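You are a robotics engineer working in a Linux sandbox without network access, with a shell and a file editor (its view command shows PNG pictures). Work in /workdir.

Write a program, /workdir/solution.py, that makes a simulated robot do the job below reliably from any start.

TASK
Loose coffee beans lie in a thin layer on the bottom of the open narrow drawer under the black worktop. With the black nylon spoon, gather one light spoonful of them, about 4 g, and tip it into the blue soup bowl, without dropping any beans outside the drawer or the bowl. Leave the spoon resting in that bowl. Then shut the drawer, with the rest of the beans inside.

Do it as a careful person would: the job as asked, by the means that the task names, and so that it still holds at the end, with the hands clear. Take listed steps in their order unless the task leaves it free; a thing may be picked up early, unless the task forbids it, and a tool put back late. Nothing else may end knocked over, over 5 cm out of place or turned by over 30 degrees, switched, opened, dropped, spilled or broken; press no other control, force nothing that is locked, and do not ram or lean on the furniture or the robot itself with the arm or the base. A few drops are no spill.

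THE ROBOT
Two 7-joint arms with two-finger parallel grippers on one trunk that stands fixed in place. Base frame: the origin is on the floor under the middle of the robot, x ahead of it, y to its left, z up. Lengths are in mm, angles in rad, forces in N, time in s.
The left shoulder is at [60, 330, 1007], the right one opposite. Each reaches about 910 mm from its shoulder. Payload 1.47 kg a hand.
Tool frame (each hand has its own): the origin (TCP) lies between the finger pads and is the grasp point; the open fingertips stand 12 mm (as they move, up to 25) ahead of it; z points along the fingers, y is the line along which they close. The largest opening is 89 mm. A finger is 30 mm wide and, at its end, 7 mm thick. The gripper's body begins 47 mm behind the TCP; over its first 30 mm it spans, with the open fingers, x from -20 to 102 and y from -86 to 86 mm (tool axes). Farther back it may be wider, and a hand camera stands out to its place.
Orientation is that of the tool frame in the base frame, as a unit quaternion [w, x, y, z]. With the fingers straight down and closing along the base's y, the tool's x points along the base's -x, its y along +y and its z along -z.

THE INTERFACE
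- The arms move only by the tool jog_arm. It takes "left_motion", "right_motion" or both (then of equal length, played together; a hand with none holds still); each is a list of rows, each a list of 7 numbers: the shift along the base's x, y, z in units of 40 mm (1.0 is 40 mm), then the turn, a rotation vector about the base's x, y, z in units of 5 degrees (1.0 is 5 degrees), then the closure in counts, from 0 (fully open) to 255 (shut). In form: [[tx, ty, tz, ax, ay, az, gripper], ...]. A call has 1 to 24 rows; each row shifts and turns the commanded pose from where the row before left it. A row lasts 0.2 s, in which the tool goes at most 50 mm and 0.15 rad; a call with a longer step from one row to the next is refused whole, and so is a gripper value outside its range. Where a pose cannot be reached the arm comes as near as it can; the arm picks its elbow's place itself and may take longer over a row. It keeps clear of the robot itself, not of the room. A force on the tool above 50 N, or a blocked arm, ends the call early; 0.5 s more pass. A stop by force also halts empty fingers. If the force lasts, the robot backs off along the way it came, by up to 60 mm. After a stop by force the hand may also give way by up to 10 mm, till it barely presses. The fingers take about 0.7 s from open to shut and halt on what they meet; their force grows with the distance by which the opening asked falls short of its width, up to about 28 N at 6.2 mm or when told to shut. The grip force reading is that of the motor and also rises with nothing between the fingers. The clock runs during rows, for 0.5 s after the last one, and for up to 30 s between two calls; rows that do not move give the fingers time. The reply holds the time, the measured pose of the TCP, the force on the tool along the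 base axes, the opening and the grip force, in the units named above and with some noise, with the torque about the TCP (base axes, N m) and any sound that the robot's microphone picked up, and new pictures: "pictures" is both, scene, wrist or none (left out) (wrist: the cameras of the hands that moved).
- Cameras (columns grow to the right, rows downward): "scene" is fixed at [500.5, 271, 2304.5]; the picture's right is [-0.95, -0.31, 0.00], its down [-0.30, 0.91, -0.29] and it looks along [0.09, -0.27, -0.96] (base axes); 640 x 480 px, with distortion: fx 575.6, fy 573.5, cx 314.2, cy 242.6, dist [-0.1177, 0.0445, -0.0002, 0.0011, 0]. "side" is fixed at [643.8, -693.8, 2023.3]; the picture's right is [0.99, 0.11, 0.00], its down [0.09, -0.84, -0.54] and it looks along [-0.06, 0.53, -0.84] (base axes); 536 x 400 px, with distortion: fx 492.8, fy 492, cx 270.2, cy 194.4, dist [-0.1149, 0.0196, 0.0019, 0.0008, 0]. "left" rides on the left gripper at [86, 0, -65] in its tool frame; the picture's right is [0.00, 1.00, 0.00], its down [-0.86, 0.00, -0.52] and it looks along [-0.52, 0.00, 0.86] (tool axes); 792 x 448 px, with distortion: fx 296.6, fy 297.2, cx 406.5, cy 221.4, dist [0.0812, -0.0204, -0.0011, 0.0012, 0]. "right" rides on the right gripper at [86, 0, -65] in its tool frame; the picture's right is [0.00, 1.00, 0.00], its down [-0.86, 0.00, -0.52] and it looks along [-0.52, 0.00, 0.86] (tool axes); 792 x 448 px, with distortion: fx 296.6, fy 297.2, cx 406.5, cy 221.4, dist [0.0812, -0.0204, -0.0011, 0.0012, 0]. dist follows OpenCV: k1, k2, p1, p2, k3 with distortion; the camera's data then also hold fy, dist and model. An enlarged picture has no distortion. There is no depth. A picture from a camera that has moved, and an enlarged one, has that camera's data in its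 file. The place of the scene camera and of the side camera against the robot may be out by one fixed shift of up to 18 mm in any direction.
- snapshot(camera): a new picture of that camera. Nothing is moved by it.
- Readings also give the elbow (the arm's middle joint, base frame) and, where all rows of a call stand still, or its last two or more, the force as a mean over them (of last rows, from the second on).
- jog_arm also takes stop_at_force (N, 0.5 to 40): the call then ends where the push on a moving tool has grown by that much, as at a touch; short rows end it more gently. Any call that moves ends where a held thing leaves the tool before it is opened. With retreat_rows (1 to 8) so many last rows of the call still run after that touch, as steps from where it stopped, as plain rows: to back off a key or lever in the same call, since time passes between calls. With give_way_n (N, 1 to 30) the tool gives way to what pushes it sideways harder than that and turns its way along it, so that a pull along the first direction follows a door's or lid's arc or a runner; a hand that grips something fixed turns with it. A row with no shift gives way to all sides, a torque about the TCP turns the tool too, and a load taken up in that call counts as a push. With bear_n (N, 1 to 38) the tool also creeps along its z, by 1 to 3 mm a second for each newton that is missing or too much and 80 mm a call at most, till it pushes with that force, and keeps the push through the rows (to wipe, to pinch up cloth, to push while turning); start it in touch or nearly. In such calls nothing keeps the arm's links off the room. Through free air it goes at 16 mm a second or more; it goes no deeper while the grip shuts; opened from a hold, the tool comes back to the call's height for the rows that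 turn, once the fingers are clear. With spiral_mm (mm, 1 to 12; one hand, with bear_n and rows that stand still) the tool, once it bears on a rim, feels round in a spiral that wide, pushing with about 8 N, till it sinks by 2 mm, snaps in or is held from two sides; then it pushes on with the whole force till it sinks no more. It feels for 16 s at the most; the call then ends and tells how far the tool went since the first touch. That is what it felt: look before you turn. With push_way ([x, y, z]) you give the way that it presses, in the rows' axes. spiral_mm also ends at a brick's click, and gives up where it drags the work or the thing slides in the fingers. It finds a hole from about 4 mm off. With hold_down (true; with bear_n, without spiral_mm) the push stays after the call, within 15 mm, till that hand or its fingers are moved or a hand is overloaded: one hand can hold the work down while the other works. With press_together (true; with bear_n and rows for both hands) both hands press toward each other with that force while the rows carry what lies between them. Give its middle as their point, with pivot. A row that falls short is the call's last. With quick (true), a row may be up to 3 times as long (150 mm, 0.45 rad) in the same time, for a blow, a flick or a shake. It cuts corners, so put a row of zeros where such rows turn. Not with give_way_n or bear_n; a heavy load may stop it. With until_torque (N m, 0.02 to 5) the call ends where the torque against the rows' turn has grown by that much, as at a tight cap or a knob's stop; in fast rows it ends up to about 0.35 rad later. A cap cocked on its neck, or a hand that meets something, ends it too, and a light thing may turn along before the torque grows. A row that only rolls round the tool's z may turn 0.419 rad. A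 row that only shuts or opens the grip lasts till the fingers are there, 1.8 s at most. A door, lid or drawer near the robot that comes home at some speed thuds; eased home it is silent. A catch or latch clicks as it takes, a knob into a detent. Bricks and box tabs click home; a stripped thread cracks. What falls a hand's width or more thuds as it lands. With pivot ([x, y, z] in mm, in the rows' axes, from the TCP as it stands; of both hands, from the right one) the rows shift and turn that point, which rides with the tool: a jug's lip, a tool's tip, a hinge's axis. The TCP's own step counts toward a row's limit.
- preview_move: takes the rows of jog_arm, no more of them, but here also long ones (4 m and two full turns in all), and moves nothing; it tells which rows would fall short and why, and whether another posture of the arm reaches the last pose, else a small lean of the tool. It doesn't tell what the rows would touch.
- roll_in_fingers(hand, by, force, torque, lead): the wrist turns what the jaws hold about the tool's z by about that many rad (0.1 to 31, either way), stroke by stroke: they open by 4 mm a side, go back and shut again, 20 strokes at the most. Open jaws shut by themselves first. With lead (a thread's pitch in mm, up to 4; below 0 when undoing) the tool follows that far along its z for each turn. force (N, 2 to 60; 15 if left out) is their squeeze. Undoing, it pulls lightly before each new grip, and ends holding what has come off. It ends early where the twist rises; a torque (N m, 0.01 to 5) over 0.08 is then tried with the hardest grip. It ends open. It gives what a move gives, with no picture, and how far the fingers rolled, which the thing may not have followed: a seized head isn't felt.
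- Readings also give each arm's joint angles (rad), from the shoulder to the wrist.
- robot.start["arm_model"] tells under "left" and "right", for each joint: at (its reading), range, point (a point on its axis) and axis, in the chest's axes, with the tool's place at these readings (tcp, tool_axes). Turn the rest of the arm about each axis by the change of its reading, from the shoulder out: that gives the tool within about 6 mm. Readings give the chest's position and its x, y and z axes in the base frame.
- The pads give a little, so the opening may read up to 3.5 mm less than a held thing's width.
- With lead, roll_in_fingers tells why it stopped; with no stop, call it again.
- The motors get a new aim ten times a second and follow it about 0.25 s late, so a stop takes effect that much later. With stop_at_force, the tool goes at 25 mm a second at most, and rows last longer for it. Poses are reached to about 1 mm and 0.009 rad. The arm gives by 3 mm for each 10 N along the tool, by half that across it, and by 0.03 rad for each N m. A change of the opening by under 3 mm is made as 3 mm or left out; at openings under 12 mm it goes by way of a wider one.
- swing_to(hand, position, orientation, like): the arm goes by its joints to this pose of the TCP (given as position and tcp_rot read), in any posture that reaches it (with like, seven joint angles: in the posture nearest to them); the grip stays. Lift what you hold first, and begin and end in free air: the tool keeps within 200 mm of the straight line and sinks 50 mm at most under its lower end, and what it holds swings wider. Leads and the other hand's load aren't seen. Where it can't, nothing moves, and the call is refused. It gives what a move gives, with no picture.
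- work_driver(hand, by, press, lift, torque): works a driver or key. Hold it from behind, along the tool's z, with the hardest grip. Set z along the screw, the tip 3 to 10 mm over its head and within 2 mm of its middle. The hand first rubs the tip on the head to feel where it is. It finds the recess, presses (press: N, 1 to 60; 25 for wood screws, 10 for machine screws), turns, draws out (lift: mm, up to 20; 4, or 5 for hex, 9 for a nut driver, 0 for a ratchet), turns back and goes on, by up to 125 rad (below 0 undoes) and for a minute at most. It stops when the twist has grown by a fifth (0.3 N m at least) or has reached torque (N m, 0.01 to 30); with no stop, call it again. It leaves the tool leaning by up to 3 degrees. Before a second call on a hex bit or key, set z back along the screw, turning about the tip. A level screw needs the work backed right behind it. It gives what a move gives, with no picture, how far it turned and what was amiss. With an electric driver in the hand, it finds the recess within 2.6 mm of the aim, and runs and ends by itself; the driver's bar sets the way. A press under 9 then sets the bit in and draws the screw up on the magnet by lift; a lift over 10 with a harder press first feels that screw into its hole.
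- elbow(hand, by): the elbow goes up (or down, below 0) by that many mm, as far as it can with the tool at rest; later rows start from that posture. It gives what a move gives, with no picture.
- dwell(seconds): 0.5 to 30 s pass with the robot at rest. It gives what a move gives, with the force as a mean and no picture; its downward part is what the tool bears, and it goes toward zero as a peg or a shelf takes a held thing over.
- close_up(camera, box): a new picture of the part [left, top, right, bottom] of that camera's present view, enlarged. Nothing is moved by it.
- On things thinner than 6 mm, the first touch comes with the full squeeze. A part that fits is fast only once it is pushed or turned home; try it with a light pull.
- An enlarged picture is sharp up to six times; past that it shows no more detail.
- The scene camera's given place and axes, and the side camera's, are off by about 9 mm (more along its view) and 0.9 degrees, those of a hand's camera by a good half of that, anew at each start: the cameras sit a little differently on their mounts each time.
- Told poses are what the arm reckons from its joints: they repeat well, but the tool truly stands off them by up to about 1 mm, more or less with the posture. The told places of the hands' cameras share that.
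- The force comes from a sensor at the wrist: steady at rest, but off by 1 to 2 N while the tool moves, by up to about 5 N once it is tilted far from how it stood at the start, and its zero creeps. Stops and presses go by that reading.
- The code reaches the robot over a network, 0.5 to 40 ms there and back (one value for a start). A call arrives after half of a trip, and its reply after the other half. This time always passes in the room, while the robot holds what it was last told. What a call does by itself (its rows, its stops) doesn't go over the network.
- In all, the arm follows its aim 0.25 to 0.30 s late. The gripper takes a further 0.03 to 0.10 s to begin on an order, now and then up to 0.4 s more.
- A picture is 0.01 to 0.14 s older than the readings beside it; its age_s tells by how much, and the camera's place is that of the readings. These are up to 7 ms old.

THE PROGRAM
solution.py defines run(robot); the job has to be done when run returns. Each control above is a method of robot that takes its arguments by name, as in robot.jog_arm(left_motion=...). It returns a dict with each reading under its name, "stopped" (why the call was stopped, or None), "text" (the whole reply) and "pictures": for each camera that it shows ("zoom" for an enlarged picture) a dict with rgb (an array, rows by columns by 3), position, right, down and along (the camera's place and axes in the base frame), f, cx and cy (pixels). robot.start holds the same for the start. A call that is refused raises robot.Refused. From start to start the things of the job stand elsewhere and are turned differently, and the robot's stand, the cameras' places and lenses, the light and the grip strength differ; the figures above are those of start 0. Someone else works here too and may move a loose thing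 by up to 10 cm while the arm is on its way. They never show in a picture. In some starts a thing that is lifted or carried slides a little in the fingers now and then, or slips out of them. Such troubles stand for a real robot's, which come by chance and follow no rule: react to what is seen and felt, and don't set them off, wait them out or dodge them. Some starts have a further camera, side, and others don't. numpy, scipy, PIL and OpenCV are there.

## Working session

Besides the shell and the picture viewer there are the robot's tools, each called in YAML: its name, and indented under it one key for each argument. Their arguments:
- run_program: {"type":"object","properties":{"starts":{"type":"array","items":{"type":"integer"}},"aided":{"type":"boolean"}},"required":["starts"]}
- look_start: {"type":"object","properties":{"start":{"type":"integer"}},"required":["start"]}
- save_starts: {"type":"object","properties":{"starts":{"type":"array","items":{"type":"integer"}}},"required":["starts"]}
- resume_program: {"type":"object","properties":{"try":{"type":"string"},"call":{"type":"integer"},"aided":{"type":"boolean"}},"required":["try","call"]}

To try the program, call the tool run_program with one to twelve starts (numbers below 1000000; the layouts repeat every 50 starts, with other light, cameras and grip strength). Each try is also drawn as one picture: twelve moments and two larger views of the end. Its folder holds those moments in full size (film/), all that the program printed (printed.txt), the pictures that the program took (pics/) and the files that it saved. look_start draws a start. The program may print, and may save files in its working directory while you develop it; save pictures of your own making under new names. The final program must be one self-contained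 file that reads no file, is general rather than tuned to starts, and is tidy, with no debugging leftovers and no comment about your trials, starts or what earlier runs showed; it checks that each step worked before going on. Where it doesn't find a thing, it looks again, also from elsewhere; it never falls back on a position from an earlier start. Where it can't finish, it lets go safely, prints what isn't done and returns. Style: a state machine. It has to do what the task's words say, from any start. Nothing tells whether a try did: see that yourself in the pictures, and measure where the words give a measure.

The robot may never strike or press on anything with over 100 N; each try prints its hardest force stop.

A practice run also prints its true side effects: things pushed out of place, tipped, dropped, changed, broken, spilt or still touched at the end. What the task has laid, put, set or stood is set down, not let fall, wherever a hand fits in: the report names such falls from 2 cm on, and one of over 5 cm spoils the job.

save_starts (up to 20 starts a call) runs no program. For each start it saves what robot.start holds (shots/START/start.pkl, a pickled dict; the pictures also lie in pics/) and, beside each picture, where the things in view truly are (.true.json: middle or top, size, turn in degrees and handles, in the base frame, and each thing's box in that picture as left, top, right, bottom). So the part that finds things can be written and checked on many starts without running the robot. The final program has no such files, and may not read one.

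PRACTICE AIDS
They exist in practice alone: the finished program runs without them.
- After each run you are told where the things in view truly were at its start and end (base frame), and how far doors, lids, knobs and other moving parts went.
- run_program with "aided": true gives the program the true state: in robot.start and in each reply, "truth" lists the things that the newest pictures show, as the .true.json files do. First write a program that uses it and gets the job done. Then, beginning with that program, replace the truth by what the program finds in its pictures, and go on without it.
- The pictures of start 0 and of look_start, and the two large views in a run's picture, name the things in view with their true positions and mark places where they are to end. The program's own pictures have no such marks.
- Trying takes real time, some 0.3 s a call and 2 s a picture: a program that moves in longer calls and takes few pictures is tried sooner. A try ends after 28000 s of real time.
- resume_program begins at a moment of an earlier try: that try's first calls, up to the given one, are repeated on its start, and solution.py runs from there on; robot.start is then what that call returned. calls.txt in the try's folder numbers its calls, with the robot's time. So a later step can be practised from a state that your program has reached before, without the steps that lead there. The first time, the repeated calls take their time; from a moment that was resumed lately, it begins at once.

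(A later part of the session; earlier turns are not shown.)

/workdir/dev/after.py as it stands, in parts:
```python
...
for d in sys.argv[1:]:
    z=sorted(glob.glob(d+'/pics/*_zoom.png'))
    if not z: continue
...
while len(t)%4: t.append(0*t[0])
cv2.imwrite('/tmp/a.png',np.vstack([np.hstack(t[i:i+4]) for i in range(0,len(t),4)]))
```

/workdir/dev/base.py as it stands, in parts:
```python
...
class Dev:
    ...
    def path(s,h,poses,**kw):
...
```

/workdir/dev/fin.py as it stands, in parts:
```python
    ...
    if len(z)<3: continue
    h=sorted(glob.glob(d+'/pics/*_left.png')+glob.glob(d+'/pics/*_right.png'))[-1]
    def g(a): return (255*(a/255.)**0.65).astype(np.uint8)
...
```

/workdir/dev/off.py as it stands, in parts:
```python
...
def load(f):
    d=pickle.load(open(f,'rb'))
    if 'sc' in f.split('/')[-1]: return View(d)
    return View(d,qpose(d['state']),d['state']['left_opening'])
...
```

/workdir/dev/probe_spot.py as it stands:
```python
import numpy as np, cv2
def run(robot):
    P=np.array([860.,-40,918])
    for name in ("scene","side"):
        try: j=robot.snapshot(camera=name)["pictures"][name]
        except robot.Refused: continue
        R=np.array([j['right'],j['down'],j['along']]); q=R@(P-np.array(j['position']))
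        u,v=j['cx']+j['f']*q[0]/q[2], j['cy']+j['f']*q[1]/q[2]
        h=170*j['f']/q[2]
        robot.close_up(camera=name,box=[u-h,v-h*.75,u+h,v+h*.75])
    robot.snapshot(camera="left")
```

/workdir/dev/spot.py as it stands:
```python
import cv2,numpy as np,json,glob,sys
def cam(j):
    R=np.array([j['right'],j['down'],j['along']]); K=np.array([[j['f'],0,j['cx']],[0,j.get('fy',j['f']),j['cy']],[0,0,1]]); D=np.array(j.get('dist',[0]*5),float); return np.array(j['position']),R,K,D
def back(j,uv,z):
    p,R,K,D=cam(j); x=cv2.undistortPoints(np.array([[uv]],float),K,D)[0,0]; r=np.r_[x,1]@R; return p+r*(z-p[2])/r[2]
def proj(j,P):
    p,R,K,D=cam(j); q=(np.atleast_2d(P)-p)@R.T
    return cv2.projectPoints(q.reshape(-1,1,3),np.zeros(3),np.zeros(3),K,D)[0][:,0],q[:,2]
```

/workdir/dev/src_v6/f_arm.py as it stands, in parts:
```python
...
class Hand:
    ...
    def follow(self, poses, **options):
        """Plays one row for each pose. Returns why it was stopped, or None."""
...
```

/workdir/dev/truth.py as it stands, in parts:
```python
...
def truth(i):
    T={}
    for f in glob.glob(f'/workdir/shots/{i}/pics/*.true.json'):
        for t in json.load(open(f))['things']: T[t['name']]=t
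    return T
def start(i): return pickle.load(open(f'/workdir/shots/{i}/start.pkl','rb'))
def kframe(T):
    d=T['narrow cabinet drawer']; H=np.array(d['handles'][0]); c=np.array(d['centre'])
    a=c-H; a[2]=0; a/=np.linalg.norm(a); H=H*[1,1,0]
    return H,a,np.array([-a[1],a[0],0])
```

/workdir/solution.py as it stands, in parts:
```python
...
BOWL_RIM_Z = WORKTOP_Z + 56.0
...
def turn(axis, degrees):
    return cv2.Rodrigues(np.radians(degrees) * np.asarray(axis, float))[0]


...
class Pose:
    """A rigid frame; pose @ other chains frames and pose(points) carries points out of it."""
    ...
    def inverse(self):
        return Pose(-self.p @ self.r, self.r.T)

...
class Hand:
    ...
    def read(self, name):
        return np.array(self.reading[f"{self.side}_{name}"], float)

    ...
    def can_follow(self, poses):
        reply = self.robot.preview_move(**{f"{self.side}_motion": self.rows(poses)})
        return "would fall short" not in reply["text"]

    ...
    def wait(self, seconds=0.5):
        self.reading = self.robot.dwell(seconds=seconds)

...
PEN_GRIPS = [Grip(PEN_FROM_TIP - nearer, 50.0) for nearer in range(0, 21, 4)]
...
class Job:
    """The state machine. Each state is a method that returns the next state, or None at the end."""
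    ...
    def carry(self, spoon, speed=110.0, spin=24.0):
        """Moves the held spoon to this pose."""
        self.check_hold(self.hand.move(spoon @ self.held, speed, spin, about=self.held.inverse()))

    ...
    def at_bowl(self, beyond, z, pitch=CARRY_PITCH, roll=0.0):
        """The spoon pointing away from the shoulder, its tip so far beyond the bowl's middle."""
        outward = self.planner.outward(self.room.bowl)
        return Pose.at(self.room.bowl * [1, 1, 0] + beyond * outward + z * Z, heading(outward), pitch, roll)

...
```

```bash
cd /workdir && cat > dev/stray.py <<'E'
"""bean-coloured blobs on the worktop in the last hand picture of each run"""
import sys; sys.path.insert(0,'dev')
from spot import *
t=[]; n=0
for d in sys.argv[1:]:
    z=sorted(glob.glob(d+'/pics/*_zoom.png'))
    h=sorted(glob.glob(d+'/pics/*_left.png')+glob.glob(d+'/pics/*_right.png'))
    if len(z)<5 or h[-1]<z[-1]: continue
    n+=1
    for f in [f for f in h if f>z[-1]]:
        im=cv2.imread(f); a=np.log(cv2.GaussianBlur(im.astype(np.float32),(0,0),1.3)+8)
        red=a[...,2]-a[...,1]; yel=a[...,1]-a[...,0]
        s=red-0.5*np.clip(yel-0.1,0,1)
        ring=np.zeros((31,31),np.uint8); cv2.circle(ring,(15,15),12,1,5)
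        sc=s-cv2.dilate(s,ring)
        dark=cv2.medianBlur(im,21).astype(int); ok=(dark.max(2)<120)&(dark[...,0]<dark[...,2]+14)&(dark[...,2]<dark[...,1]+9)
        sc*=ok
        y,x=np.unravel_index(sc.argmax(),sc.shape)
        c=cv2.resize(cv2.getRectSubPix(im,(60,60),(float(x),float(y))),(180,180),interpolation=cv2.INTER_CUBIC); c=(255*(c/255.)**.6).astype(np.uint8)
        cv2.putText(c,d.split('/')[-1].replace('start','')+' %.2f'%sc.max(),(2,12),0,.42,(0,255,255)); t.append((sc.max(),c))
print(n,'runs')
t=[c for _,c in sorted(t,key=lambda e:-e[0])][:21]
while len(t)%7: t.append(0*t[0])
cv2.imwrite('/tmp/a.png',np.vstack([np.hstack(t[i:i+7]) for i in range(0,len(t),7)]))
E
python3 dev/stray.py runs/0[2-4]*_start* runs/055_start*
cat > dev/roll_head.py <<'E'

import pickle, base64
def setup(robot, side, bowl):
    st=pickle.loads(base64.b64decode(START))
    class R:
        Refused=robot.Refused
        def __getattr__(s,k): return getattr(robot,k)
    r=R(); r.start={**st,**{k:v for k,v in robot.start.items() if k!='pictures'}}
    d=robot.dwell(seconds=0.5); r.start.update({k:v for k,v in d.items() if k!='pictures'})
    job=Job(r)
    if side=='left':
        job.hand,job.other_hand=job.other_hand,job.hand; job.planner,job.other_planner=job.other_planner,job.planner
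    job.room.bowl=np.array([*bowl,BOWL_RIM_Z])
    tool=job.hand.aim
    job.held=min((g.held for g in PEN_GRIPS),key=lambda h:np.linalg.norm((tool@h.inverse()).p-job.at_bowl(5,BOWL_RIM_Z-6,16).p))
    print((tool@job.held.inverse()).p-job.at_bowl(5,BOWL_RIM_Z-6,16).p)
    def pic(name):
        p=robot.close_up(camera=side,box=[300,0,510,130])["pictures"]["zoom"]
        pic.n+=1; cv2.imwrite(f"x{pic.n:02d}_{name}.png",np.asarray(p["rgb"])[...,::-1])
    pic.n=0
    return job,pic
E
cat > dev/mkexp.py <<'E'
import sys,glob,pickle,base64
st=pickle.load(open(f'/workdir/shots/{int(sys.argv[2])%50}/start.pkl','rb'))
for p in st['pictures'].values(): p.pop('rgb')
st.pop('truth',None)
src=''.join(open(f).read() for f in sorted(glob.glob('/workdir/src/[a-z]_*.py')))
open('/workdir/solution.py','w').write(src+f'\nSTART={base64.b64encode(pickle.dumps(st))}\n'+open('/workdir/dev/roll_head.py').read()+open(sys.argv[1]).read())
E
cat > dev/xs.py <<'E'
import sys,glob,cv2,numpy as np
t=[]
for d in sys.argv[1:]:
    for f in sorted(glob.glob(d+'/x*.png')):
        a=cv2.resize(cv2.imread(f),(315,195),interpolation=cv2.INTER_AREA); a=(255*(a/255.)**.7).astype(np.uint8)
        cv2.putText(a,f.split('/')[-1][:-4],(3,190),0,.5,(0,255,255)); t.append(a)
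    while len(t)%4: t.append(0*t[0])
cv2.imwrite('/tmp/b.png',np.vstack([np.hstack(t[i:i+4]) for i in range(0,len(t),4)]))
E
cat > dev/r1.py <<'E'
def run(robot):
    job,pic=setup(robot,'left',(801,-47))
    low=job.carried; pic('start')
    for roll in (45,65,80,95,110):
        g=low@Pose(r=turn(X,roll))
        if not job.hand.can_follow([g@job.held]): print('no',roll); break
        job.carry(g,70,22); pic(f'roll{roll}')
        if roll==65: job.hand.wait(3); pic('wait')
    job.carry(low); pic('back')
E
python3 dev/mkexp.py dev/r1.py 763454
```

```text
110 runs
```

View /tmp/a.png

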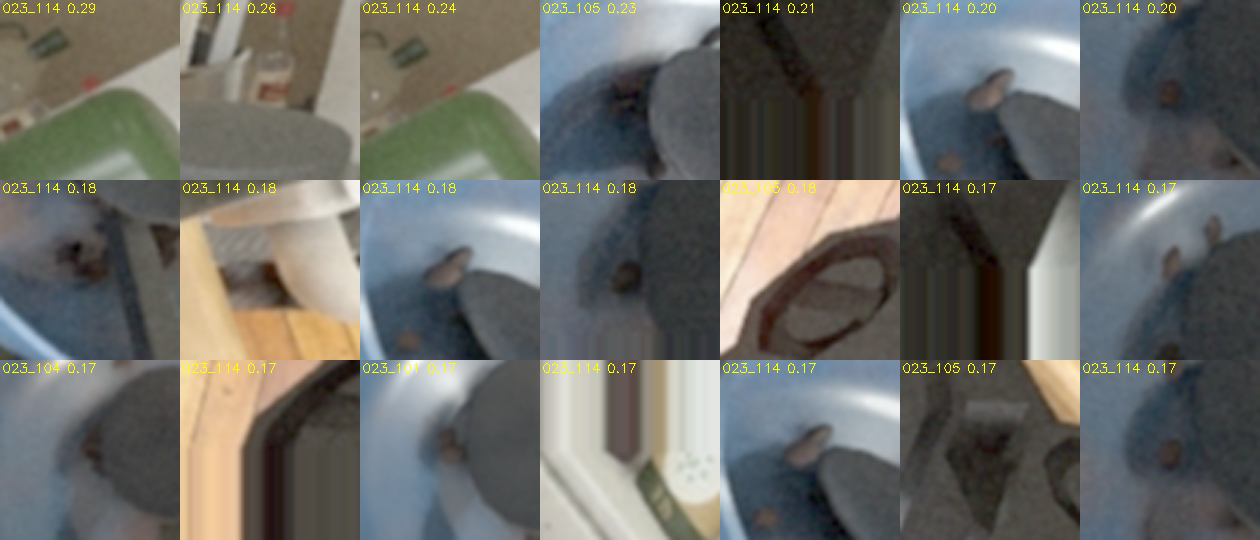

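resume_program:
  try: "055_start763454"
  call: 65

```text
start 763454: the program ran to its end; ended at 146 s after 21 calls; force stops 0; side effects: none; picture: runs/062_start763454/film.png
truly, at the start (base frame, mm): nylon spoon middle [890.0, 166.0, 919.0], turned 113.0 degrees; narrow cabinet drawer middle [503.0, -200.0, 767.0], slid to 420.0 (shut 0.0, open 430.0); soup bowl middle [801.0, -47.0, 943.0], turned -1.0 degrees
truly, at the end (base frame, mm): nylon spoon middle [754.0, -20.0, 965.0], turned -117.0 degrees; narrow cabinet drawer middle [503.0, -200.0, 767.0], slid to 420.0 (shut 0.0, open 430.0); soup bowl middle [801.0, -47.0, 943.0], turned -1.0 degrees; dishwasher cycle button middle [708.0, 53.0, 812.0], slid to -0.0 (shut 0.0, open 2.0); dishwasher dry button middle [704.0, 23.0, 805.0], slid to -0.0 (shut 0.0, open 2.0); dishwasher start button middle [700.0, -11.0, 805.0], slid to -0.0 (shut 0.0, open 2.0); sea salt canister middle [1076.0, -184.0, 1023.0], turned -139.0 degrees
truly, parts that move: narrow cabinet drawer slides from 0 (shut) to 430 (open) mm: 420 at the start, 420 to 420 on the way, 420 at the end; dishwasher cycle button slides from 0 (shut) to 2 (open) mm: -0 at the start, -0 to -0 on the way, -0 at the end; dishwasher dry button slides from 0 (shut) to 2 (open) mm: -0 at the start, -0 to -0 on the way, -0 at the end; sign slider slides from 0 (shut) to 88 (open) mm: -0 at the start, -0 to -0 on the way, -0 at the end; dishwasher start button slides from 0 (shut) to 2 (open) mm: -0 at the start, -0 to -0 on the way, -0 at the end
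[-3.13545872  1.70047077 -0.06074268]
```

```bash
cd /workdir && cat runs/062*/printed.txt; python3 dev/xs.py runs/062*
```

```text
[-3.13545872  1.70047077 -0.06074268]
```

View /tmp/b.png

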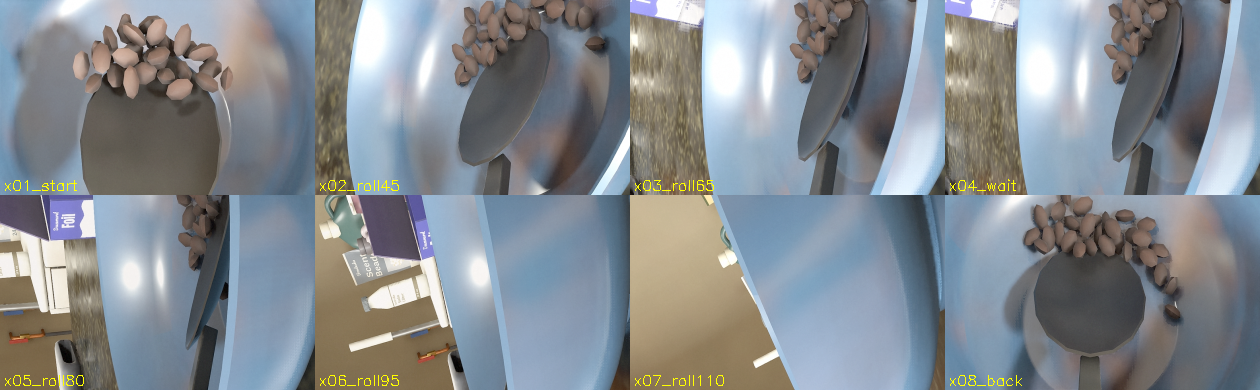

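```bash
cd /workdir && sed -i 's/^    tool=job.hand.aim/    tool=job.hand.aim; job.hand.closure=255/' dev/roll_head.py && python3 dev/mkexp.py dev/r1.py 763454
python3 - <<'E'
s=open('dev/stray.py').read()
s=s.replace("        sc*=ok\n","        blue=(cv2.GaussianBlur(a[...,0]-a[...,2],(0,0),2)>0.25).astype(np.uint8); k,lab,stt,_=cv2.connectedComponentsWithStats(blue); m=np.zeros_like(blue)\n        if k>1: cv2.fillConvexPoly(m,cv2.convexHull(np.argwhere(lab==1+stt[1:,4].argmax())[:,::-1].astype(np.int32)),1)\n        ok&=m==0; ok[400:]=False\n        sc*=ok\n")
open('dev/stray.py','w').write(s)
E
python3 dev/stray.py runs/03*_start* runs/04*_start* runs/055_start*
```

```text
70 runs
```

View /tmp/a.png

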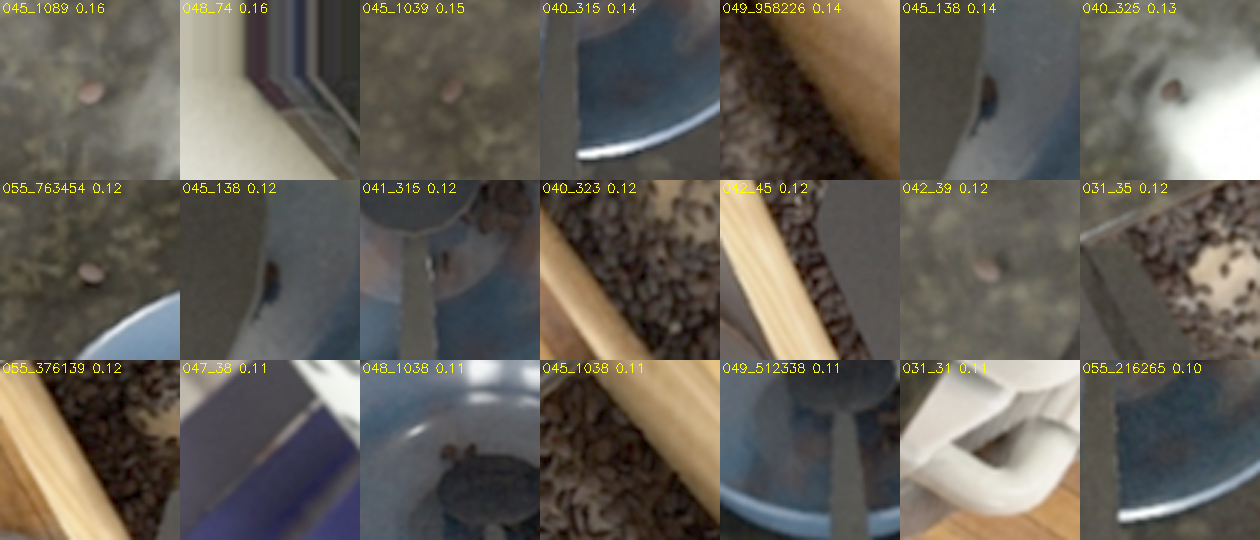

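resume_program:
  try: "055_start763454"
  call: 65

```text
start 763454: the program ran to its end; ended at 146 s after 21 calls; force stops 0; side effects: pan spoon is still touched; picture: runs/063_start763454/film.png
truly, at the start (base frame, mm): nylon spoon middle [890.0, 166.0, 919.0], turned 113.0 degrees; narrow cabinet drawer middle [503.0, -200.0, 767.0], slid to 420.0 (shut 0.0, open 430.0); soup bowl middle [801.0, -47.0, 943.0], turned -1.0 degrees
truly, at the end (base frame, mm): nylon spoon middle [718.0, -5.0, 989.0], turned -117.0 degrees; narrow cabinet drawer middle [503.0, -200.0, 767.0], slid to 420.0 (shut 0.0, open 430.0); soup bowl middle [801.0, -47.0, 943.0], turned -1.0 degrees; dishwasher cycle button middle [708.0, 53.0, 812.0], slid to -0.0 (shut 0.0, open 2.0); dishwasher dry button middle [704.0, 23.0, 805.0], slid to -0.0 (shut 0.0, open 2.0); dishwasher start button middle [700.0, -11.0, 805.0], slid to -0.0 (shut 0.0, open 2.0); sea salt canister middle [1076.0, -184.0, 1023.0], turned -139.0 degrees
truly, parts that move: narrow cabinet drawer slides from 0 (shut) to 430 (open) mm: 420 at the start, 420 to 420 on the way, 420 at the end; dishwasher cycle button slides from 0 (shut) to 2 (open) mm: -0 at the start, -0 to -0 on the way, -0 at the end; dishwasher dry button slides from 0 (shut) to 2 (open) mm: -0 at the start, -0 to -0 on the way, -0 at the end; sign slider slides from 0 (shut) to 88 (open) mm: -0 at the start, -0 to -0 on the way, -0 at the end; dishwasher start button slides from 0 (shut) to 2 (open) mm: -0 at the start, -0 to -0 on the way, -0 at the end
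[-3.13545872  1.70047077 -0.06074268]
```

```bash
cd /workdir && python3 dev/xs.py runs/063*
```

```text
(no output)
```

View /tmp/b.png

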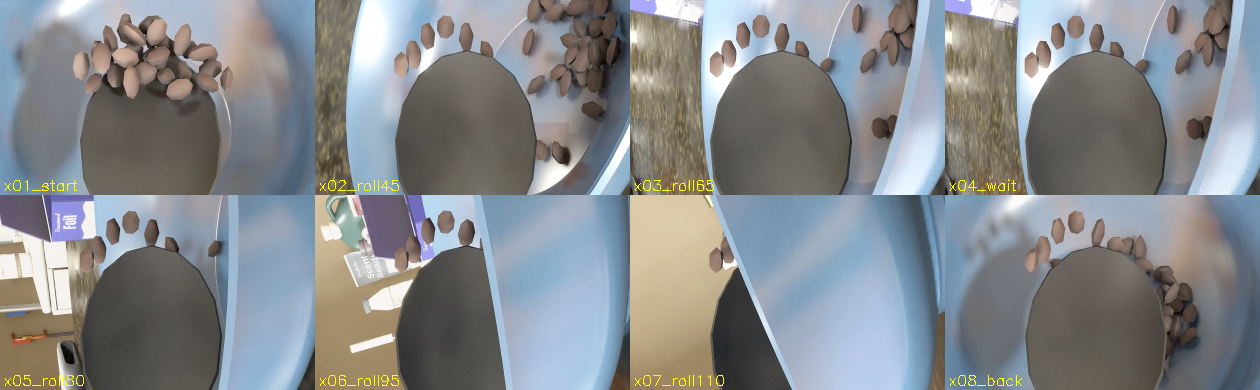

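```bash
cd /workdir && cat > dev/r2.py <<'E'
def run(robot):
    job,pic=setup(robot,'left',(801,-47))
    low=job.carried
    for roll in (55,-30,-45,-65):
        g=low@Pose(r=turn(X,roll))
        if not job.hand.can_follow([g@job.held]): print('no',roll); break
        job.carry(g,70,22); pic(f'roll{roll}')
    job.carry(low); pic('back')
    for p in (30,40,50,60):
        g=job.at_bowl(-10,BOWL_RIM_Z-12,p)
        if not job.hand.can_follow([g@job.held]): print('no pitch',p); break
        job.carry(g,70,22); pic(f'pitch{p}')
E
cat > dev/r3.py <<'E'
def run(robot):
    job,pic=setup(robot,'left',(801,-47))
    low=job.carried
    g=low@Pose(r=turn(X,55)); job.carry(g,70,22); pic('roll55')
    job.carry(low); pic('back')
    for name,v in (('x',X),('y',Y),('z',Z)):
        for amp in (6,14):
            a,b=(low@Pose(s*amp*v+(14*Z if name=='z' else 0))@job.held for s in (1,-1))
            print(job.hand.follow([a,b,a,b,a,b,low@job.held]),job.hand.reading['t']); pic(f'shake {name}{amp}')
E
python3 dev/mkexp.py dev/r2.py 763454; ls shots | wc -l; cat dev/truth.py | head -30
```

```text
72
import json,glob,pickle,numpy as np
def truth(i):
    T={}
    for f in glob.glob(f'/workdir/shots/{i}/pics/*.true.json'):
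        for t in json.load(open(f))['things']: T[t['name']]=t
    return T
def start(i): return pickle.load(open(f'/workdir/shots/{i}/start.pkl','rb'))
def kframe(T):
    d=T['narrow cabinet drawer']; H=np.array(d['handles'][0]); c=np.array(d['centre'])
    a=c-H; a[2]=0; a/=np.linalg.norm(a); H=H*[1,1,0]
    return H,a,np.array([-a[1],a[0],0])
```

resume_program:
  try: "055_start763454"
  call: 65

```text
start 763454: the program ran to its end; ended at 144 s after 19 calls; force stops 0; side effects: pan spoon is still touched; picture: runs/064_start763454/film.png
truly, at the start (base frame, mm): nylon spoon middle [890.0, 166.0, 919.0], turned 113.0 degrees; narrow cabinet drawer middle [503.0, -200.0, 767.0], slid to 420.0 (shut 0.0, open 430.0); soup bowl middle [801.0, -47.0, 943.0], turned -1.0 degrees
truly, at the end (base frame, mm): nylon spoon middle [715.0, -3.0, 1005.0], turned -117.0 degrees; narrow cabinet drawer middle [503.0, -200.0, 767.0], slid to 420.0 (shut 0.0, open 430.0); soup bowl middle [801.0, -47.0, 943.0], turned -1.0 degrees; dishwasher cycle button middle [708.0, 53.0, 812.0], slid to -0.0 (shut 0.0, open 2.0); dishwasher dry button middle [704.0, 23.0, 805.0], slid to -0.0 (shut 0.0, open 2.0); sea salt canister middle [1076.0, -184.0, 1023.0], turned -139.0 degrees
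truly, parts that move: narrow cabinet drawer slides from 0 (shut) to 430 (open) mm: 420 at the start, 420 to 420 on the way, 420 at the end; dishwasher cycle button slides from 0 (shut) to 2 (open) mm: -0 at the start, -0 to -0 on the way, -0 at the end; dishwasher dry button slides from 0 (shut) to 2 (open) mm: -0 at the start, -0 to -0 on the way, -0 at the end; sign slider slides from 0 (shut) to 88 (open) mm: -0 at the start, -0 to -0 on the way, -0 at the end
[-3.13545872  1.70047077 -0.06074268]
no pitch 40
```

```bash
cd /workdir && python3 dev/mkexp.py dev/r3.py 763454
```

```text
(no output)
```

resume_program:
  try: "055_start763454"
  call: 65

```text
start 763454: the program ran to its end; ended at 148 s after 17 calls; force stops 0; side effects: pan spoon is still touched; picture: runs/065_start763454/film.png
truly, at the start (base frame, mm): nylon spoon middle [890.0, 166.0, 919.0], turned 113.0 degrees; narrow cabinet drawer middle [503.0, -200.0, 767.0], slid to 420.0 (shut 0.0, open 430.0); soup bowl middle [801.0, -47.0, 943.0], turned -1.0 degrees
truly, at the end (base frame, mm): nylon spoon middle [717.0, -5.0, 989.0], turned -117.0 degrees; narrow cabinet drawer middle [503.0, -200.0, 767.0], slid to 420.0 (shut 0.0, open 430.0); soup bowl middle [801.0, -47.0, 943.0], turned -1.0 degrees; dishwasher cycle button middle [708.0, 53.0, 812.0], slid to -0.0 (shut 0.0, open 2.0); dishwasher dry button middle [704.0, 23.0, 805.0], slid to -0.0 (shut 0.0, open 2.0); dishwasher start button middle [700.0, -11.0, 805.0], slid to -0.0 (shut 0.0, open 2.0); sea salt canister middle [1076.0, -184.0, 1023.0], turned -139.0 degrees
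truly, parts that move: narrow cabinet drawer slides from 0 (shut) to 430 (open) mm: 420 at the start, 420 to 420 on the way, 420 at the end; dishwasher cycle button slides from 0 (shut) to 2 (open) mm: -0 at the start, -0 to -0 on the way, -0 at the end; dishwasher dry button slides from 0 (shut) to 2 (open) mm: -0 at the start, -0 to -0 on the way, -0 at the end; dishwasher start button slides from 0 (shut) to 2 (open) mm: -0 at the start, -0 to -0 on the way, -0 at the end
[-3.13545872  1.70047077 -0.06074268]
None 135.6
None 137.8
None 140.7
None 142.9
None 144.9
None 147.8
```

```bash
cd /workdir && python3 dev/xs.py runs/064* runs/065*
```

```text
(no output)
```

View /tmp/b.png

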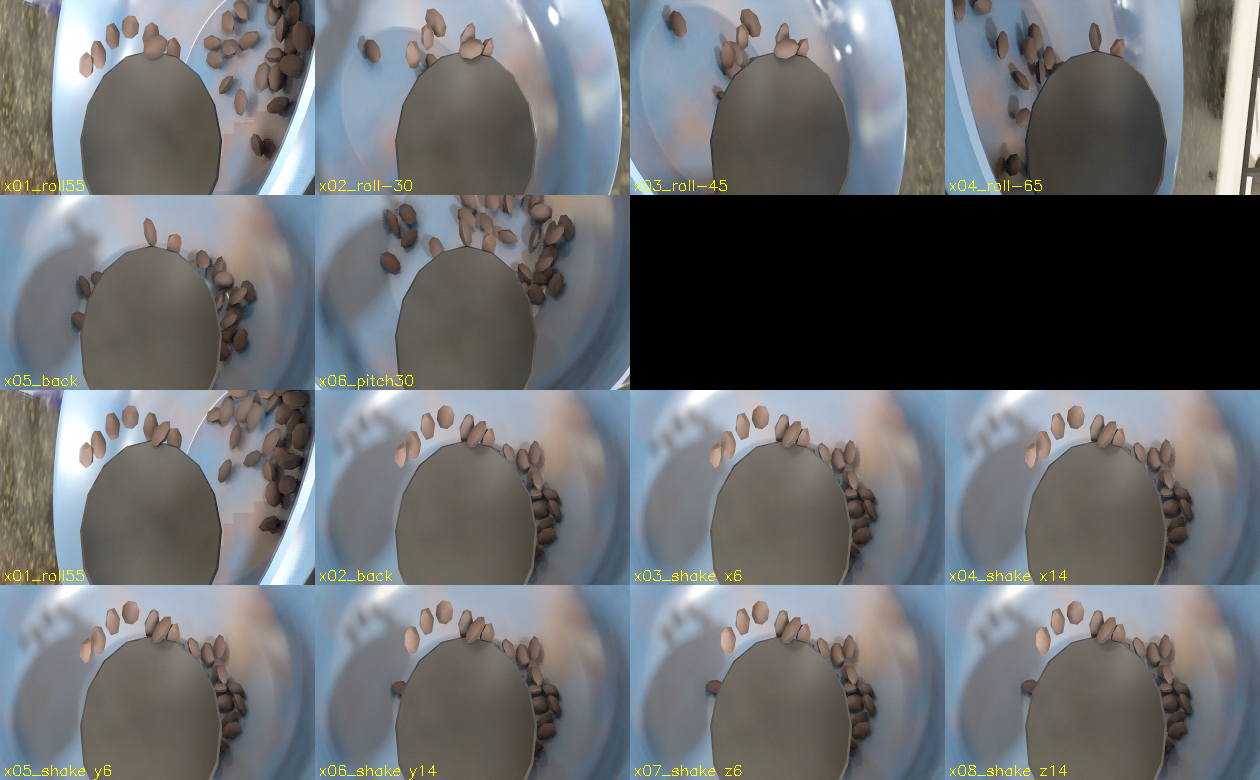

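```bash
cd /workdir && python3 dev/build.py; ls shots | sort -n | tr '\n' ' '
```

```text
1533 lines
0 1 2 3 4 5 6 7 8 9 10 11 12 13 14 15 16 17 18 19 20 21 22 23 24 25 26 27 28 29 30 31 32 33 34 35 36 37 38 39 40 41 42 43 44 45 53 88 106 138 1009 1010 1015 1020 1021 1025 1032 1038 1039 1045 1060 1065 1070 1075 1082 1088 1089 1095 1120 1132 1138 250011 
```

save_starts:
  starts: [30,31,32,33,34,35,36,37,38,39,40,41,42,43,44,45,46,47,48,49]

```text
shots/30: start.pkl, pics/000_scene.true.json, pics/000_right.true.json, pics/000_left.true.json, pics/000_side.true.json
shots/31: start.pkl, pics/000_scene.true.json, pics/000_right.true.json, pics/000_left.true.json, pics/000_side.true.json
shots/32: start.pkl, pics/000_scene.true.json, pics/000_right.true.json, pics/000_left.true.json, pics/000_side.true.json
shots/33: start.pkl, pics/000_scene.true.json, pics/000_right.true.json, pics/000_left.true.json, pics/000_side.true.json
shots/34: start.pkl, pics/000_scene.true.json, pics/000_right.true.json, pics/000_left.true.json, pics/000_side.true.json
shots/35: start.pkl, pics/000_scene.true.json, pics/000_right.true.json, pics/000_left.true.json, pics/000_side.true.json
shots/36: start.pkl, pics/000_scene.true.json, pics/000_right.true.json, pics/000_left.true.json, pics/000_side.true.json
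shots/37: start.pkl, pics/000_scene.true.json, pics/000_right.true.json, pics/000_left.true.json, pics/000_side.true.json
shots/38: start.pkl, pics/000_scene.true.json, pics/000_right.true.json, pics/000_left.true.json, pics/000_side.true.json
shots/39: start.pkl, pics/000_scene.true.json, pics/000_right.true.json, pics/000_left.true.json, pics/000_side.true.json
shots/40: start.pkl, pics/000_scene.true.json, pics/000_right.true.json, pics/000_left.true.json, pics/000_side.true.json
shots/41: start.pkl, pics/000_scene.true.json, pics/000_right.true.json, pics/000_left.true.json, pics/000_side.true.json
shots/42: start.pkl, pics/000_scene.true.json, pics/000_right.true.json, pics/000_left.true.json, pics/000_side.true.json
shots/43: start.pkl, pics/000_scene.true.json, pics/000_right.true.json, pics/000_left.true.json, pics/000_side.true.json
shots/44: start.pkl, pics/000_scene.true.json, pics/000_right.true.json, pics/000_left.true.json, pics/000_side.true.json
shots/45: start.pkl, pics/000_scene.true.json, pics/000_right.true.json, pics/000_left.true.json, pics/000_side.true.json
shots/46: start.pkl, pics/000_scene.true.json, pics/000_right.true.json, pics/000_left.true.json, pics/000_side.true.json
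shots/47: start.pkl, pics/000_scene.true.json, pics/000_right.true.json, pics/000_left.true.json, pics/000_side.true.json
shots/48: start.pkl, pics/000_scene.true.json, pics/000_right.true.json, pics/000_left.true.json, pics/000_side.true.json
shots/49: start.pkl, pics/000_scene.true.json, pics/000_right.true.json, pics/000_left.true.json, pics/000_side.true.json
```

```bash
cd /workdir && cat > dev/stray.py <<'E'
"""bean-coloured blobs on the worktop in the hand pictures after the tipping"""
import sys; sys.path.insert(0,'dev')
from spot import *
from truth import truth,kframe
t=[]; n=0
for d in sys.argv[1:]:
    z=sorted(glob.glob(d+'/pics/*_zoom.png'))
    h=sorted(glob.glob(d+'/pics/*_left.png')+glob.glob(d+'/pics/*_right.png'))
    z=[f for f in z if json.load(open(f[:-3]+'json'))['position'][2]<1600]
    if len(z)<5 or h[-1]<z[-1]: continue
    n+=1
    T=truth(int(d.split('start')[-1])%50); H,ax,ay=kframe(T); B=np.array(T['soup bowl']['centre'])
    for f in [f for f in h if f>z[-1]]:
        j=json.load(open(f[:-3]+'json')); p,R,K,D=cam(j)
        im=cv2.imread(f); a=np.log(cv2.GaussianBlur(im.astype(np.float32),(0,0),1.3)+8)
        uv=np.stack(np.meshgrid(np.arange(im.shape[1]),np.arange(im.shape[0])),-1).astype(np.float32)
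        x=cv2.undistortPoints(uv.reshape(-1,1,2),K,D).reshape(*im.shape[:2],2); r=np.dstack([x,np.ones(im.shape[:2])])@R
        P=p+r*((918-p[2])/np.minimum(r[...,2:],-.01)); Q=p+r*((971-p[2])/np.minimum(r[...,2:],-.01))
        kx,ky=(P-H)@ax-420,(P-H)@ay
        ok=(kx>8)&(kx<330+150*(ky>330))&(ky>-130)&(ky<800)&(np.linalg.norm((Q-B)[...,:2],axis=2)>80)
        red=a[...,2]-a[...,1]; yel=a[...,1]-a[...,0]
        s=red-0.5*np.clip(yel-0.1,0,1)
        ring=np.zeros((31,31),np.uint8); cv2.circle(ring,(15,15),12,1,5)
        sc=(s-cv2.dilate(s,ring))*ok
        for k in range(2):
            y,x=np.unravel_index(sc.argmax(),sc.shape); m=sc.max()
            c=cv2.resize(cv2.getRectSubPix(im,(60,60),(float(x),float(y))),(180,180),interpolation=cv2.INTER_CUBIC); c=(255*(c/255.)**.6).astype(np.uint8)
            o=(B-[60,330 if 'left' in f else -330,0])*[1,1,0]; o/=np.linalg.norm(o); e=P[y,x]-B
            cv2.putText(c,d.split('/')[-1].replace('start','')+' %.2f'%m,(2,12),0,.42,(0,255,255))
            cv2.putText(c,'out %d left %d'%(e@o,e@[-o[1],o[0],0]),(2,174),0,.42,(0,255,255)); cv2.putText(c,'k %d %d'%(kx[y,x],ky[y,x]),(2,160),0,.42,(0,255,255)); t.append((m,c))
            cv2.circle(sc,(int(x),int(y)),10,0,-1)
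print(n,'runs')
t=[c for _,c in sorted(t,key=lambda e:-e[0])][:21]
while len(t)%7: t.append(0*t[0])
cv2.imwrite('/tmp/a.png',np.vstack([np.hstack(t[i:i+7]) for i in range(0,len(t),7)]))
E
python3 dev/stray.py runs/03*_start* runs/04*_start* runs/055_start*
```

```text
70 runs
```

View /tmp/a.png

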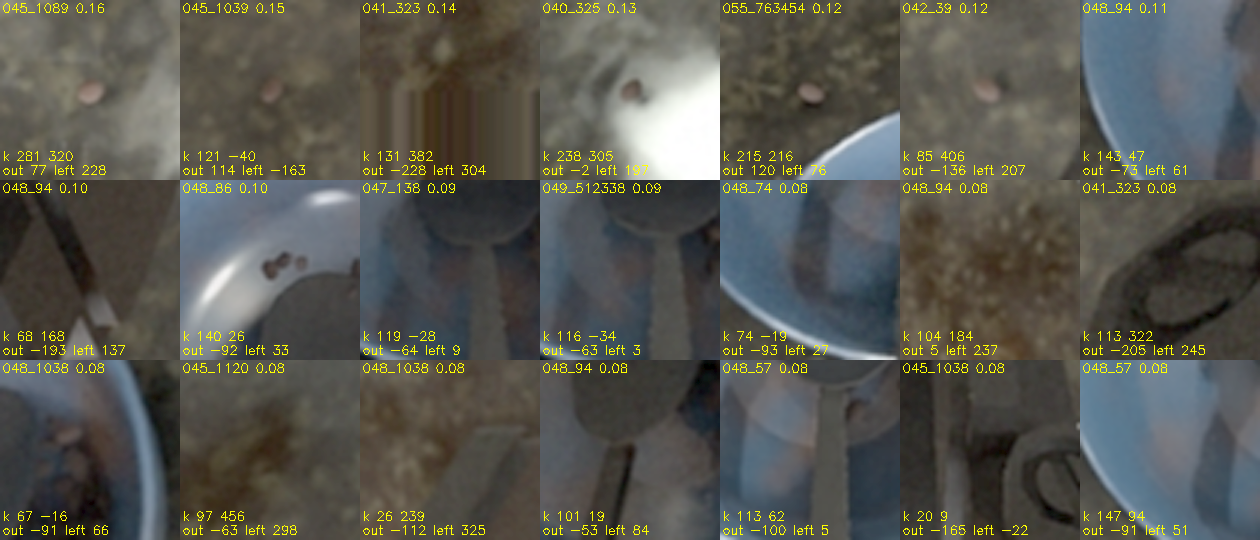

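```bash
cd /workdir && for r in 042_start39 045_start1039 045_start1089 040_start325; do echo $r; n=$(grep -n close_up runs/$r/calls.txt | tail -1 | cut -d: -f1); sed -n "$((n-1)),$((n+7))p" runs/$r/calls.txt | tr '\n' ';'; echo; done
cat > dev/mkprobe.py <<'E'
import sys; sys.path.insert(0,'/workdir/dev')
from truth import *
H,ax,ay=kframe(truth(int(sys.argv[1])%50)); P=H+(float(sys.argv[2])+420)*ax+float(sys.argv[3])*ay+[0,0,918]
B=np.array(truth(int(sys.argv[1])%50)['soup bowl']['centre'])
open('/workdir/solution.py','w').write(open('/workdir/dev/probe_spot.py').read().replace('[860.,-40,918]',str((.6*P+.4*B).tolist())).replace('170*','230*').replace('    robot.snapshot(camera="left")\n',''))
E
python3 dev/mkprobe.py 39 85 406
```

```text
042_start39
98 189.6 s jog_arm;99 189.7 s close_up;100 190.2 s preview_move;101 192.4 s jog_arm;102 194.4 s jog_arm;103 195.3 s jog_arm;104 196.9 s jog_arm;105 198.7 s jog_arm;106 200.1 s jog_arm;
045_start1039
85 167.4 s jog_arm;86 167.4 s close_up;87 167.9 s preview_move;88 170.1 s jog_arm;89 172.1 s jog_arm;90 173.3 s jog_arm;91 174.9 s jog_arm;92 176.7 s jog_arm;93 177.8 s jog_arm;
045_start1089
93 181.7 s jog_arm;94 181.8 s close_up;95 182.2 s preview_move;96 184.6 s jog_arm;97 186.6 s jog_arm;98 187.5 s jog_arm;99 189.1 s jog_arm;100 190.8 s jog_arm;101 191.9 s jog_arm;
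040_start325
62 133.1 s jog_arm;63 133.1 s close_up;64 133.6 s preview_move;65 135.7 s jog_arm;66 137.7 s jog_arm;67 138.6 s jog_arm;68 140.2 s jog_arm;69 141.9 s jog_arm;70 143.0 s jog_arm;
```

resume_program:
  try: "042_start39"
  call: 101

```text
start 39: the program ran to its end; ended at 193 s after 4 calls; force stops 0; side effects: pan spoon is still touched; picture: runs/067_start39/film.png
truly, at the start (base frame, mm): nylon spoon middle [673.0, 266.0, 919.0], turned 28.0 degrees; narrow cabinet drawer middle [382.0, -214.0, 767.0], slid to 420.0 (shut 0.0, open 430.0); soup bowl middle [694.0, -71.0, 943.0], turned -99.0 degrees; dishwasher cycle button middle [570.0, 51.0, 812.0], slid to -0.0 (shut 0.0, open 2.0)
truly, at the end (base frame, mm): nylon spoon middle [652.0, -44.0, 976.0], turned -122.0 degrees; narrow cabinet drawer middle [382.0, -214.0, 767.0], slid to 420.0 (shut 0.0, open 430.0); soup bowl middle [694.0, -71.0, 943.0], turned -99.0 degrees; dishwasher start button middle [567.0, -13.0, 805.0], slid to -0.0 (shut 0.0, open 2.0); dishwasher dry button middle [569.0, 21.0, 805.0], slid to -0.0 (shut 0.0, open 2.0); dishwasher cycle button middle [570.0, 51.0, 812.0], slid to -0.0 (shut 0.0, open 2.0); sea salt canister middle [953.0, -161.0, 1023.0], turned -135.0 degrees; cooking spray can middle [953.0, -259.0, 1021.0], turned -133.0 degrees; spray can cap middle [953.0, -259.0, 1144.0], turned -133.0 degrees; peppercorn jar middle [1032.0, -181.0, 985.0], turned -93.0 degrees
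truly, parts that move: narrow cabinet drawer slides from 0 (shut) to 430 (open) mm: 420 at the start, 420 to 420 on the way, 420 at the end; dishwasher cycle button slides from 0 (shut) to 2 (open) mm: -0 at the start, -0 to -0 on the way, -0 at the end; dishwasher start button slides from 0 (shut) to 2 (open) mm: -0 at the start, -0 to -0 on the way, -0 at the end; dishwasher dry button slides from 0 (shut) to 2 (open) mm: -0 at the start, -0 to -0 on the way, -0 at the end; front left burner knob turns from 0 (shut) to 200 (open) degrees: 0 at the start, 0 to 0 on the way, 0 at the end; foil box lid turns from 0 (shut) to 130 (open) degrees: 58 at the start, 58 to 58 on the way, 58 at the end; sign slider slides from 0 (shut) to 88 (open) mm: -0 at the start, -0 to -0 on the way, -0 at the end; back left burner knob turns from 0 (shut) to 200 (open) degrees: 0 at the start, 0 to 0 on the way, 0 at the end
```

resume_program:
  try: "042_start39"
  call: 102

```text
start 39: the program ran to its end; ended at 195 s after 4 calls; force stops 0; side effects: pan spoon is still touched; picture: runs/068_start39/film.png
truly, at the start (base frame, mm): nylon spoon middle [673.0, 266.0, 919.0], turned 28.0 degrees; narrow cabinet drawer middle [382.0, -214.0, 767.0], slid to 420.0 (shut 0.0, open 430.0); soup bowl middle [694.0, -71.0, 943.0], turned -99.0 degrees; dishwasher cycle button middle [570.0, 51.0, 812.0], slid to -0.0 (shut 0.0, open 2.0)
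truly, at the end (base frame, mm): nylon spoon middle [653.0, -44.0, 965.0], turned -122.0 degrees; narrow cabinet drawer middle [382.0, -214.0, 767.0], slid to 420.0 (shut 0.0, open 430.0); soup bowl middle [694.0, -71.0, 943.0], turned -99.0 degrees; sea salt canister middle [953.0, -161.0, 1023.0], turned -135.0 degrees; cooking spray can middle [953.0, -259.0, 1021.0], turned -133.0 degrees; spray can cap middle [953.0, -259.0, 1144.0], turned -133.0 degrees; peppercorn jar middle [1032.0, -181.0, 985.0], turned -93.0 degrees
truly, parts that move: narrow cabinet drawer slides from 0 (shut) to 430 (open) mm: 420 at the start, 420 to 420 on the way, 420 at the end; dishwasher cycle button slides from 0 (shut) to 2 (open) mm: -0 at the start, -0 to -0 on the way, -0 at the end; dishwasher start button slides from 0 (shut) to 2 (open) mm: -0 at the start, -0 to -0 on the way, -0 at the end
```

```bash
cd /workdir && python3 dev/mkprobe.py 1039 121 -40
```

```text
(no output)
```

resume_program:
  try: "045_start1039"
  call: 88

```text
start 1039: the program ran to its end; ended at 170 s after 4 calls; force stops 0; side effects: pan spoon is still touched; picture: runs/069_start1039/film.png
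truly, at the start (base frame, mm): nylon spoon middle [673.0, 266.0, 919.0], turned 28.0 degrees; narrow cabinet drawer middle [382.0, -214.0, 767.0], slid to 420.0 (shut 0.0, open 430.0); soup bowl middle [694.0, -71.0, 943.0], turned -99.0 degrees; dishwasher cycle button middle [570.0, 51.0, 812.0], slid to -0.0 (shut 0.0, open 2.0); dishwasher dry button middle [569.0, 21.0, 805.0], slid to -0.0 (shut 0.0, open 2.0); dishwasher start button middle [567.0, -13.0, 805.0], slid to -0.0 (shut 0.0, open 2.0)
truly, at the end (base frame, mm): nylon spoon middle [653.0, -43.0, 977.0], turned -122.0 degrees; narrow cabinet drawer middle [382.0, -214.0, 767.0], slid to 420.0 (shut 0.0, open 430.0); soup bowl middle [694.0, -71.0, 943.0], turned -99.0 degrees; dishwasher start button middle [567.0, -13.0, 805.0], slid to -0.0 (shut 0.0, open 2.0); dishwasher dry button middle [569.0, 21.0, 805.0], slid to -0.0 (shut 0.0, open 2.0); dishwasher cycle button middle [570.0, 51.0, 812.0], slid to -0.0 (shut 0.0, open 2.0); sea salt canister middle [953.0, -161.0, 1023.0], turned -135.0 degrees; cooking spray can middle [953.0, -259.0, 1021.0], turned -133.0 degrees; spray can cap middle [953.0, -259.0, 1144.0], turned -133.0 degrees; peppercorn jar middle [1032.0, -181.0, 985.0], turned -93.0 degrees
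truly, parts that move: narrow cabinet drawer slides from 0 (shut) to 430 (open) mm: 420 at the start, 420 to 420 on the way, 420 at the end; dishwasher cycle button slides from 0 (shut) to 2 (open) mm: -0 at the start, -0 to -0 on the way, -0 at the end; dishwasher dry button slides from 0 (shut) to 2 (open) mm: -0 at the start, -0 to -0 on the way, -0 at the end; dishwasher start button slides from 0 (shut) to 2 (open) mm: -0 at the start, -0 to -0 on the way, -0 at the end; front left burner knob turns from 0 (shut) to 200 (open) degrees: 0 at the start, 0 to 0 on the way, 0 at the end; foil box lid turns from 0 (shut) to 130 (open) degrees: 58 at the start, 58 to 58 on the way, 58 at the end; sign slider slides from 0 (shut) to 88 (open) mm: -0 at the start, -0 to -0 on the way, -0 at the end; back left burner knob turns from 0 (shut) to 200 (open) degrees: 0 at the start, 0 to 0 on the way, 0 at the end
```

resume_program:
  try: "045_start1039"
  call: 89

```text
start 1039: the program ran to its end; ended at 172 s after 4 calls; force stops 0; side effects: pan spoon is still touched; picture: runs/070_start1039/film.png
truly, at the start (base frame, mm): nylon spoon middle [673.0, 266.0, 919.0], turned 28.0 degrees; narrow cabinet drawer middle [382.0, -214.0, 767.0], slid to 420.0 (shut 0.0, open 430.0); soup bowl middle [694.0, -71.0, 943.0], turned -99.0 degrees; dishwasher cycle button middle [570.0, 51.0, 812.0], slid to -0.0 (shut 0.0, open 2.0); dishwasher dry button middle [569.0, 21.0, 805.0], slid to -0.0 (shut 0.0, open 2.0); dishwasher start button middle [567.0, -13.0, 805.0], slid to -0.0 (shut 0.0, open 2.0)
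truly, at the end (base frame, mm): nylon spoon middle [653.0, -43.0, 965.0], turned -122.0 degrees; narrow cabinet drawer middle [382.0, -214.0, 767.0], slid to 420.0 (shut 0.0, open 430.0); soup bowl middle [694.0, -71.0, 943.0], turned -99.0 degrees; sea salt canister middle [953.0, -161.0, 1023.0], turned -135.0 degrees; cooking spray can middle [953.0, -259.0, 1021.0], turned -133.0 degrees; spray can cap middle [953.0, -259.0, 1144.0], turned -133.0 degrees; peppercorn jar middle [1032.0, -181.0, 985.0], turned -93.0 degrees
truly, parts that move: narrow cabinet drawer slides from 0 (shut) to 430 (open) mm: 420 at the start, 420 to 420 on the way, 420 at the end; dishwasher cycle button slides from 0 (shut) to 2 (open) mm: -0 at the start, -0 to -0 on the way, -0 at the end; dishwasher dry button slides from 0 (shut) to 2 (open) mm: -0 at the start, -0 to -0 on the way, -0 at the end; dishwasher start button slides from 0 (shut) to 2 (open) mm: -0 at the start, -0 to -0 on the way, -0 at the end
```

```bash
cd /workdir && python3 dev/mkprobe.py 325 238 305
```

```text
(no output)
```

resume_program:
  try: "040_start325"
  call: 65

```text
start 325: the program ran to its end; ended at 136 s after 4 calls; force stops 0; side effects: pan spoon is still touched; picture: runs/071_start325/film.png
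truly, at the start (base frame, mm): nylon spoon middle [794.0, 244.0, 919.0], turned -58.0 degrees; narrow cabinet drawer middle [419.0, -234.0, 767.0], slid to 420.0 (shut 0.0, open 430.0); soup bowl middle [777.0, -130.0, 943.0], turned 78.0 degrees
truly, at the end (base frame, mm): nylon spoon middle [735.0, -103.0, 975.0], turned -123.0 degrees; narrow cabinet drawer middle [419.0, -234.0, 767.0], slid to 420.0 (shut 0.0, open 430.0); soup bowl middle [777.0, -130.0, 943.0], turned 78.0 degrees; dishwasher start button middle [609.0, -37.0, 805.0], slid to -0.0 (shut 0.0, open 2.0); dishwasher dry button middle [611.0, -3.0, 805.0], slid to -0.0 (shut 0.0, open 2.0); dishwasher cycle button middle [614.0, 27.0, 812.0], slid to -0.0 (shut 0.0, open 2.0); sea salt canister middle [991.0, -194.0, 1023.0], turned -136.0 degrees; cooking spray can middle [989.0, -292.0, 1021.0], turned -134.0 degrees; spray can cap middle [989.0, -292.0, 1144.0], turned -134.0 degrees; peppercorn jar middle [1070.0, -216.0, 985.0], turned -94.0 degrees; oil bottle middle [970.0, -385.0, 1021.0], turned -84.0 degrees; lid middle [970.0, -385.0, 1121.0], turned -84.0 degrees; foil box middle [1131.0, -105.0, 941.0], turned -41.0 degrees; foil box lid middle [1140.0, -95.0, 990.0], turned to 58.0 degrees (shut 0.0, open 130.0); foil roll middle [1134.0, -101.0, 936.0], turned -41.0 degrees
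truly, parts that move: narrow cabinet drawer slides from 0 (shut) to 430 (open) mm: 420 at the start, 420 to 420 on the way, 420 at the end; dishwasher cycle button slides from 0 (shut) to 2 (open) mm: -0 at the start, -0 to -0 on the way, -0 at the end; dishwasher dry button slides from 0 (shut) to 2 (open) mm: -0 at the start, -0 to -0 on the way, -0 at the end; dishwasher start button slides from 0 (shut) to 2 (open) mm: -0 at the start, -0 to -0 on the way, -0 at the end; front left burner knob turns from 0 (shut) to 200 (open) degrees: 0 at the start, 0 to 0 on the way, 0 at the end; sign slider slides from 0 (shut) to 88 (open) mm: -0 at the start, -0 to -0 on the way, -0 at the end; back left burner knob turns from 0 (shut) to 200 (open) degrees: 0 at the start, 0 to 0 on the way, 0 at the end; foil box lid turns from 0 (shut) to 130 (open) degrees: 58 at the start, 58 to 58 on the way, 58 at the end
```

resume_program:
  try: "040_start325"
  call: 66

```text
start 325: the program ran to its end; ended at 138 s after 4 calls; force stops 0; side effects: pan spoon is still touched; picture: runs/072_start325/film.png
truly, at the start (base frame, mm): nylon spoon middle [794.0, 244.0, 919.0], turned -58.0 degrees; narrow cabinet drawer middle [419.0, -234.0, 767.0], slid to 420.0 (shut 0.0, open 430.0); soup bowl middle [777.0, -130.0, 943.0], turned 78.0 degrees
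truly, at the end (base frame, mm): nylon spoon middle [735.0, -103.0, 966.0], turned -123.0 degrees; narrow cabinet drawer middle [419.0, -234.0, 767.0], slid to 420.0 (shut 0.0, open 430.0); soup bowl middle [777.0, -130.0, 943.0], turned 78.0 degrees; dishwasher start button middle [609.0, -37.0, 805.0], slid to -0.0 (shut 0.0, open 2.0); dishwasher dry button middle [611.0, -3.0, 805.0], slid to -0.0 (shut 0.0, open 2.0); sea salt canister middle [991.0, -194.0, 1023.0], turned -136.0 degrees; cooking spray can middle [989.0, -292.0, 1021.0], turned -134.0 degrees; spray can cap middle [989.0, -292.0, 1144.0], turned -134.0 degrees; peppercorn jar middle [1070.0, -216.0, 985.0], turned -94.0 degrees; oil bottle middle [970.0, -385.0, 1021.0], turned -84.0 degrees; lid middle [970.0, -385.0, 1121.0], turned -84.0 degrees; foil box middle [1131.0, -105.0, 941.0], turned -41.0 degrees; foil box lid middle [1140.0, -95.0, 990.0], turned to 58.0 degrees (shut 0.0, open 130.0); foil roll middle [1134.0, -101.0, 936.0], turned -41.0 degrees
truly, parts that move: narrow cabinet drawer slides from 0 (shut) to 430 (open) mm: 420 at the start, 420 to 420 on the way, 420 at the end; foil box lid turns from 0 (shut) to 130 (open) degrees: 58 at the start, 58 to 58 on the way, 58 at the end; dishwasher start button slides from 0 (shut) to 2 (open) mm: -0 at the start, -0 to -0 on the way, -0 at the end; dishwasher dry button slides from 0 (shut) to 2 (open) mm: -0 at the start, -0 to -0 on the way, -0 at the end
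```

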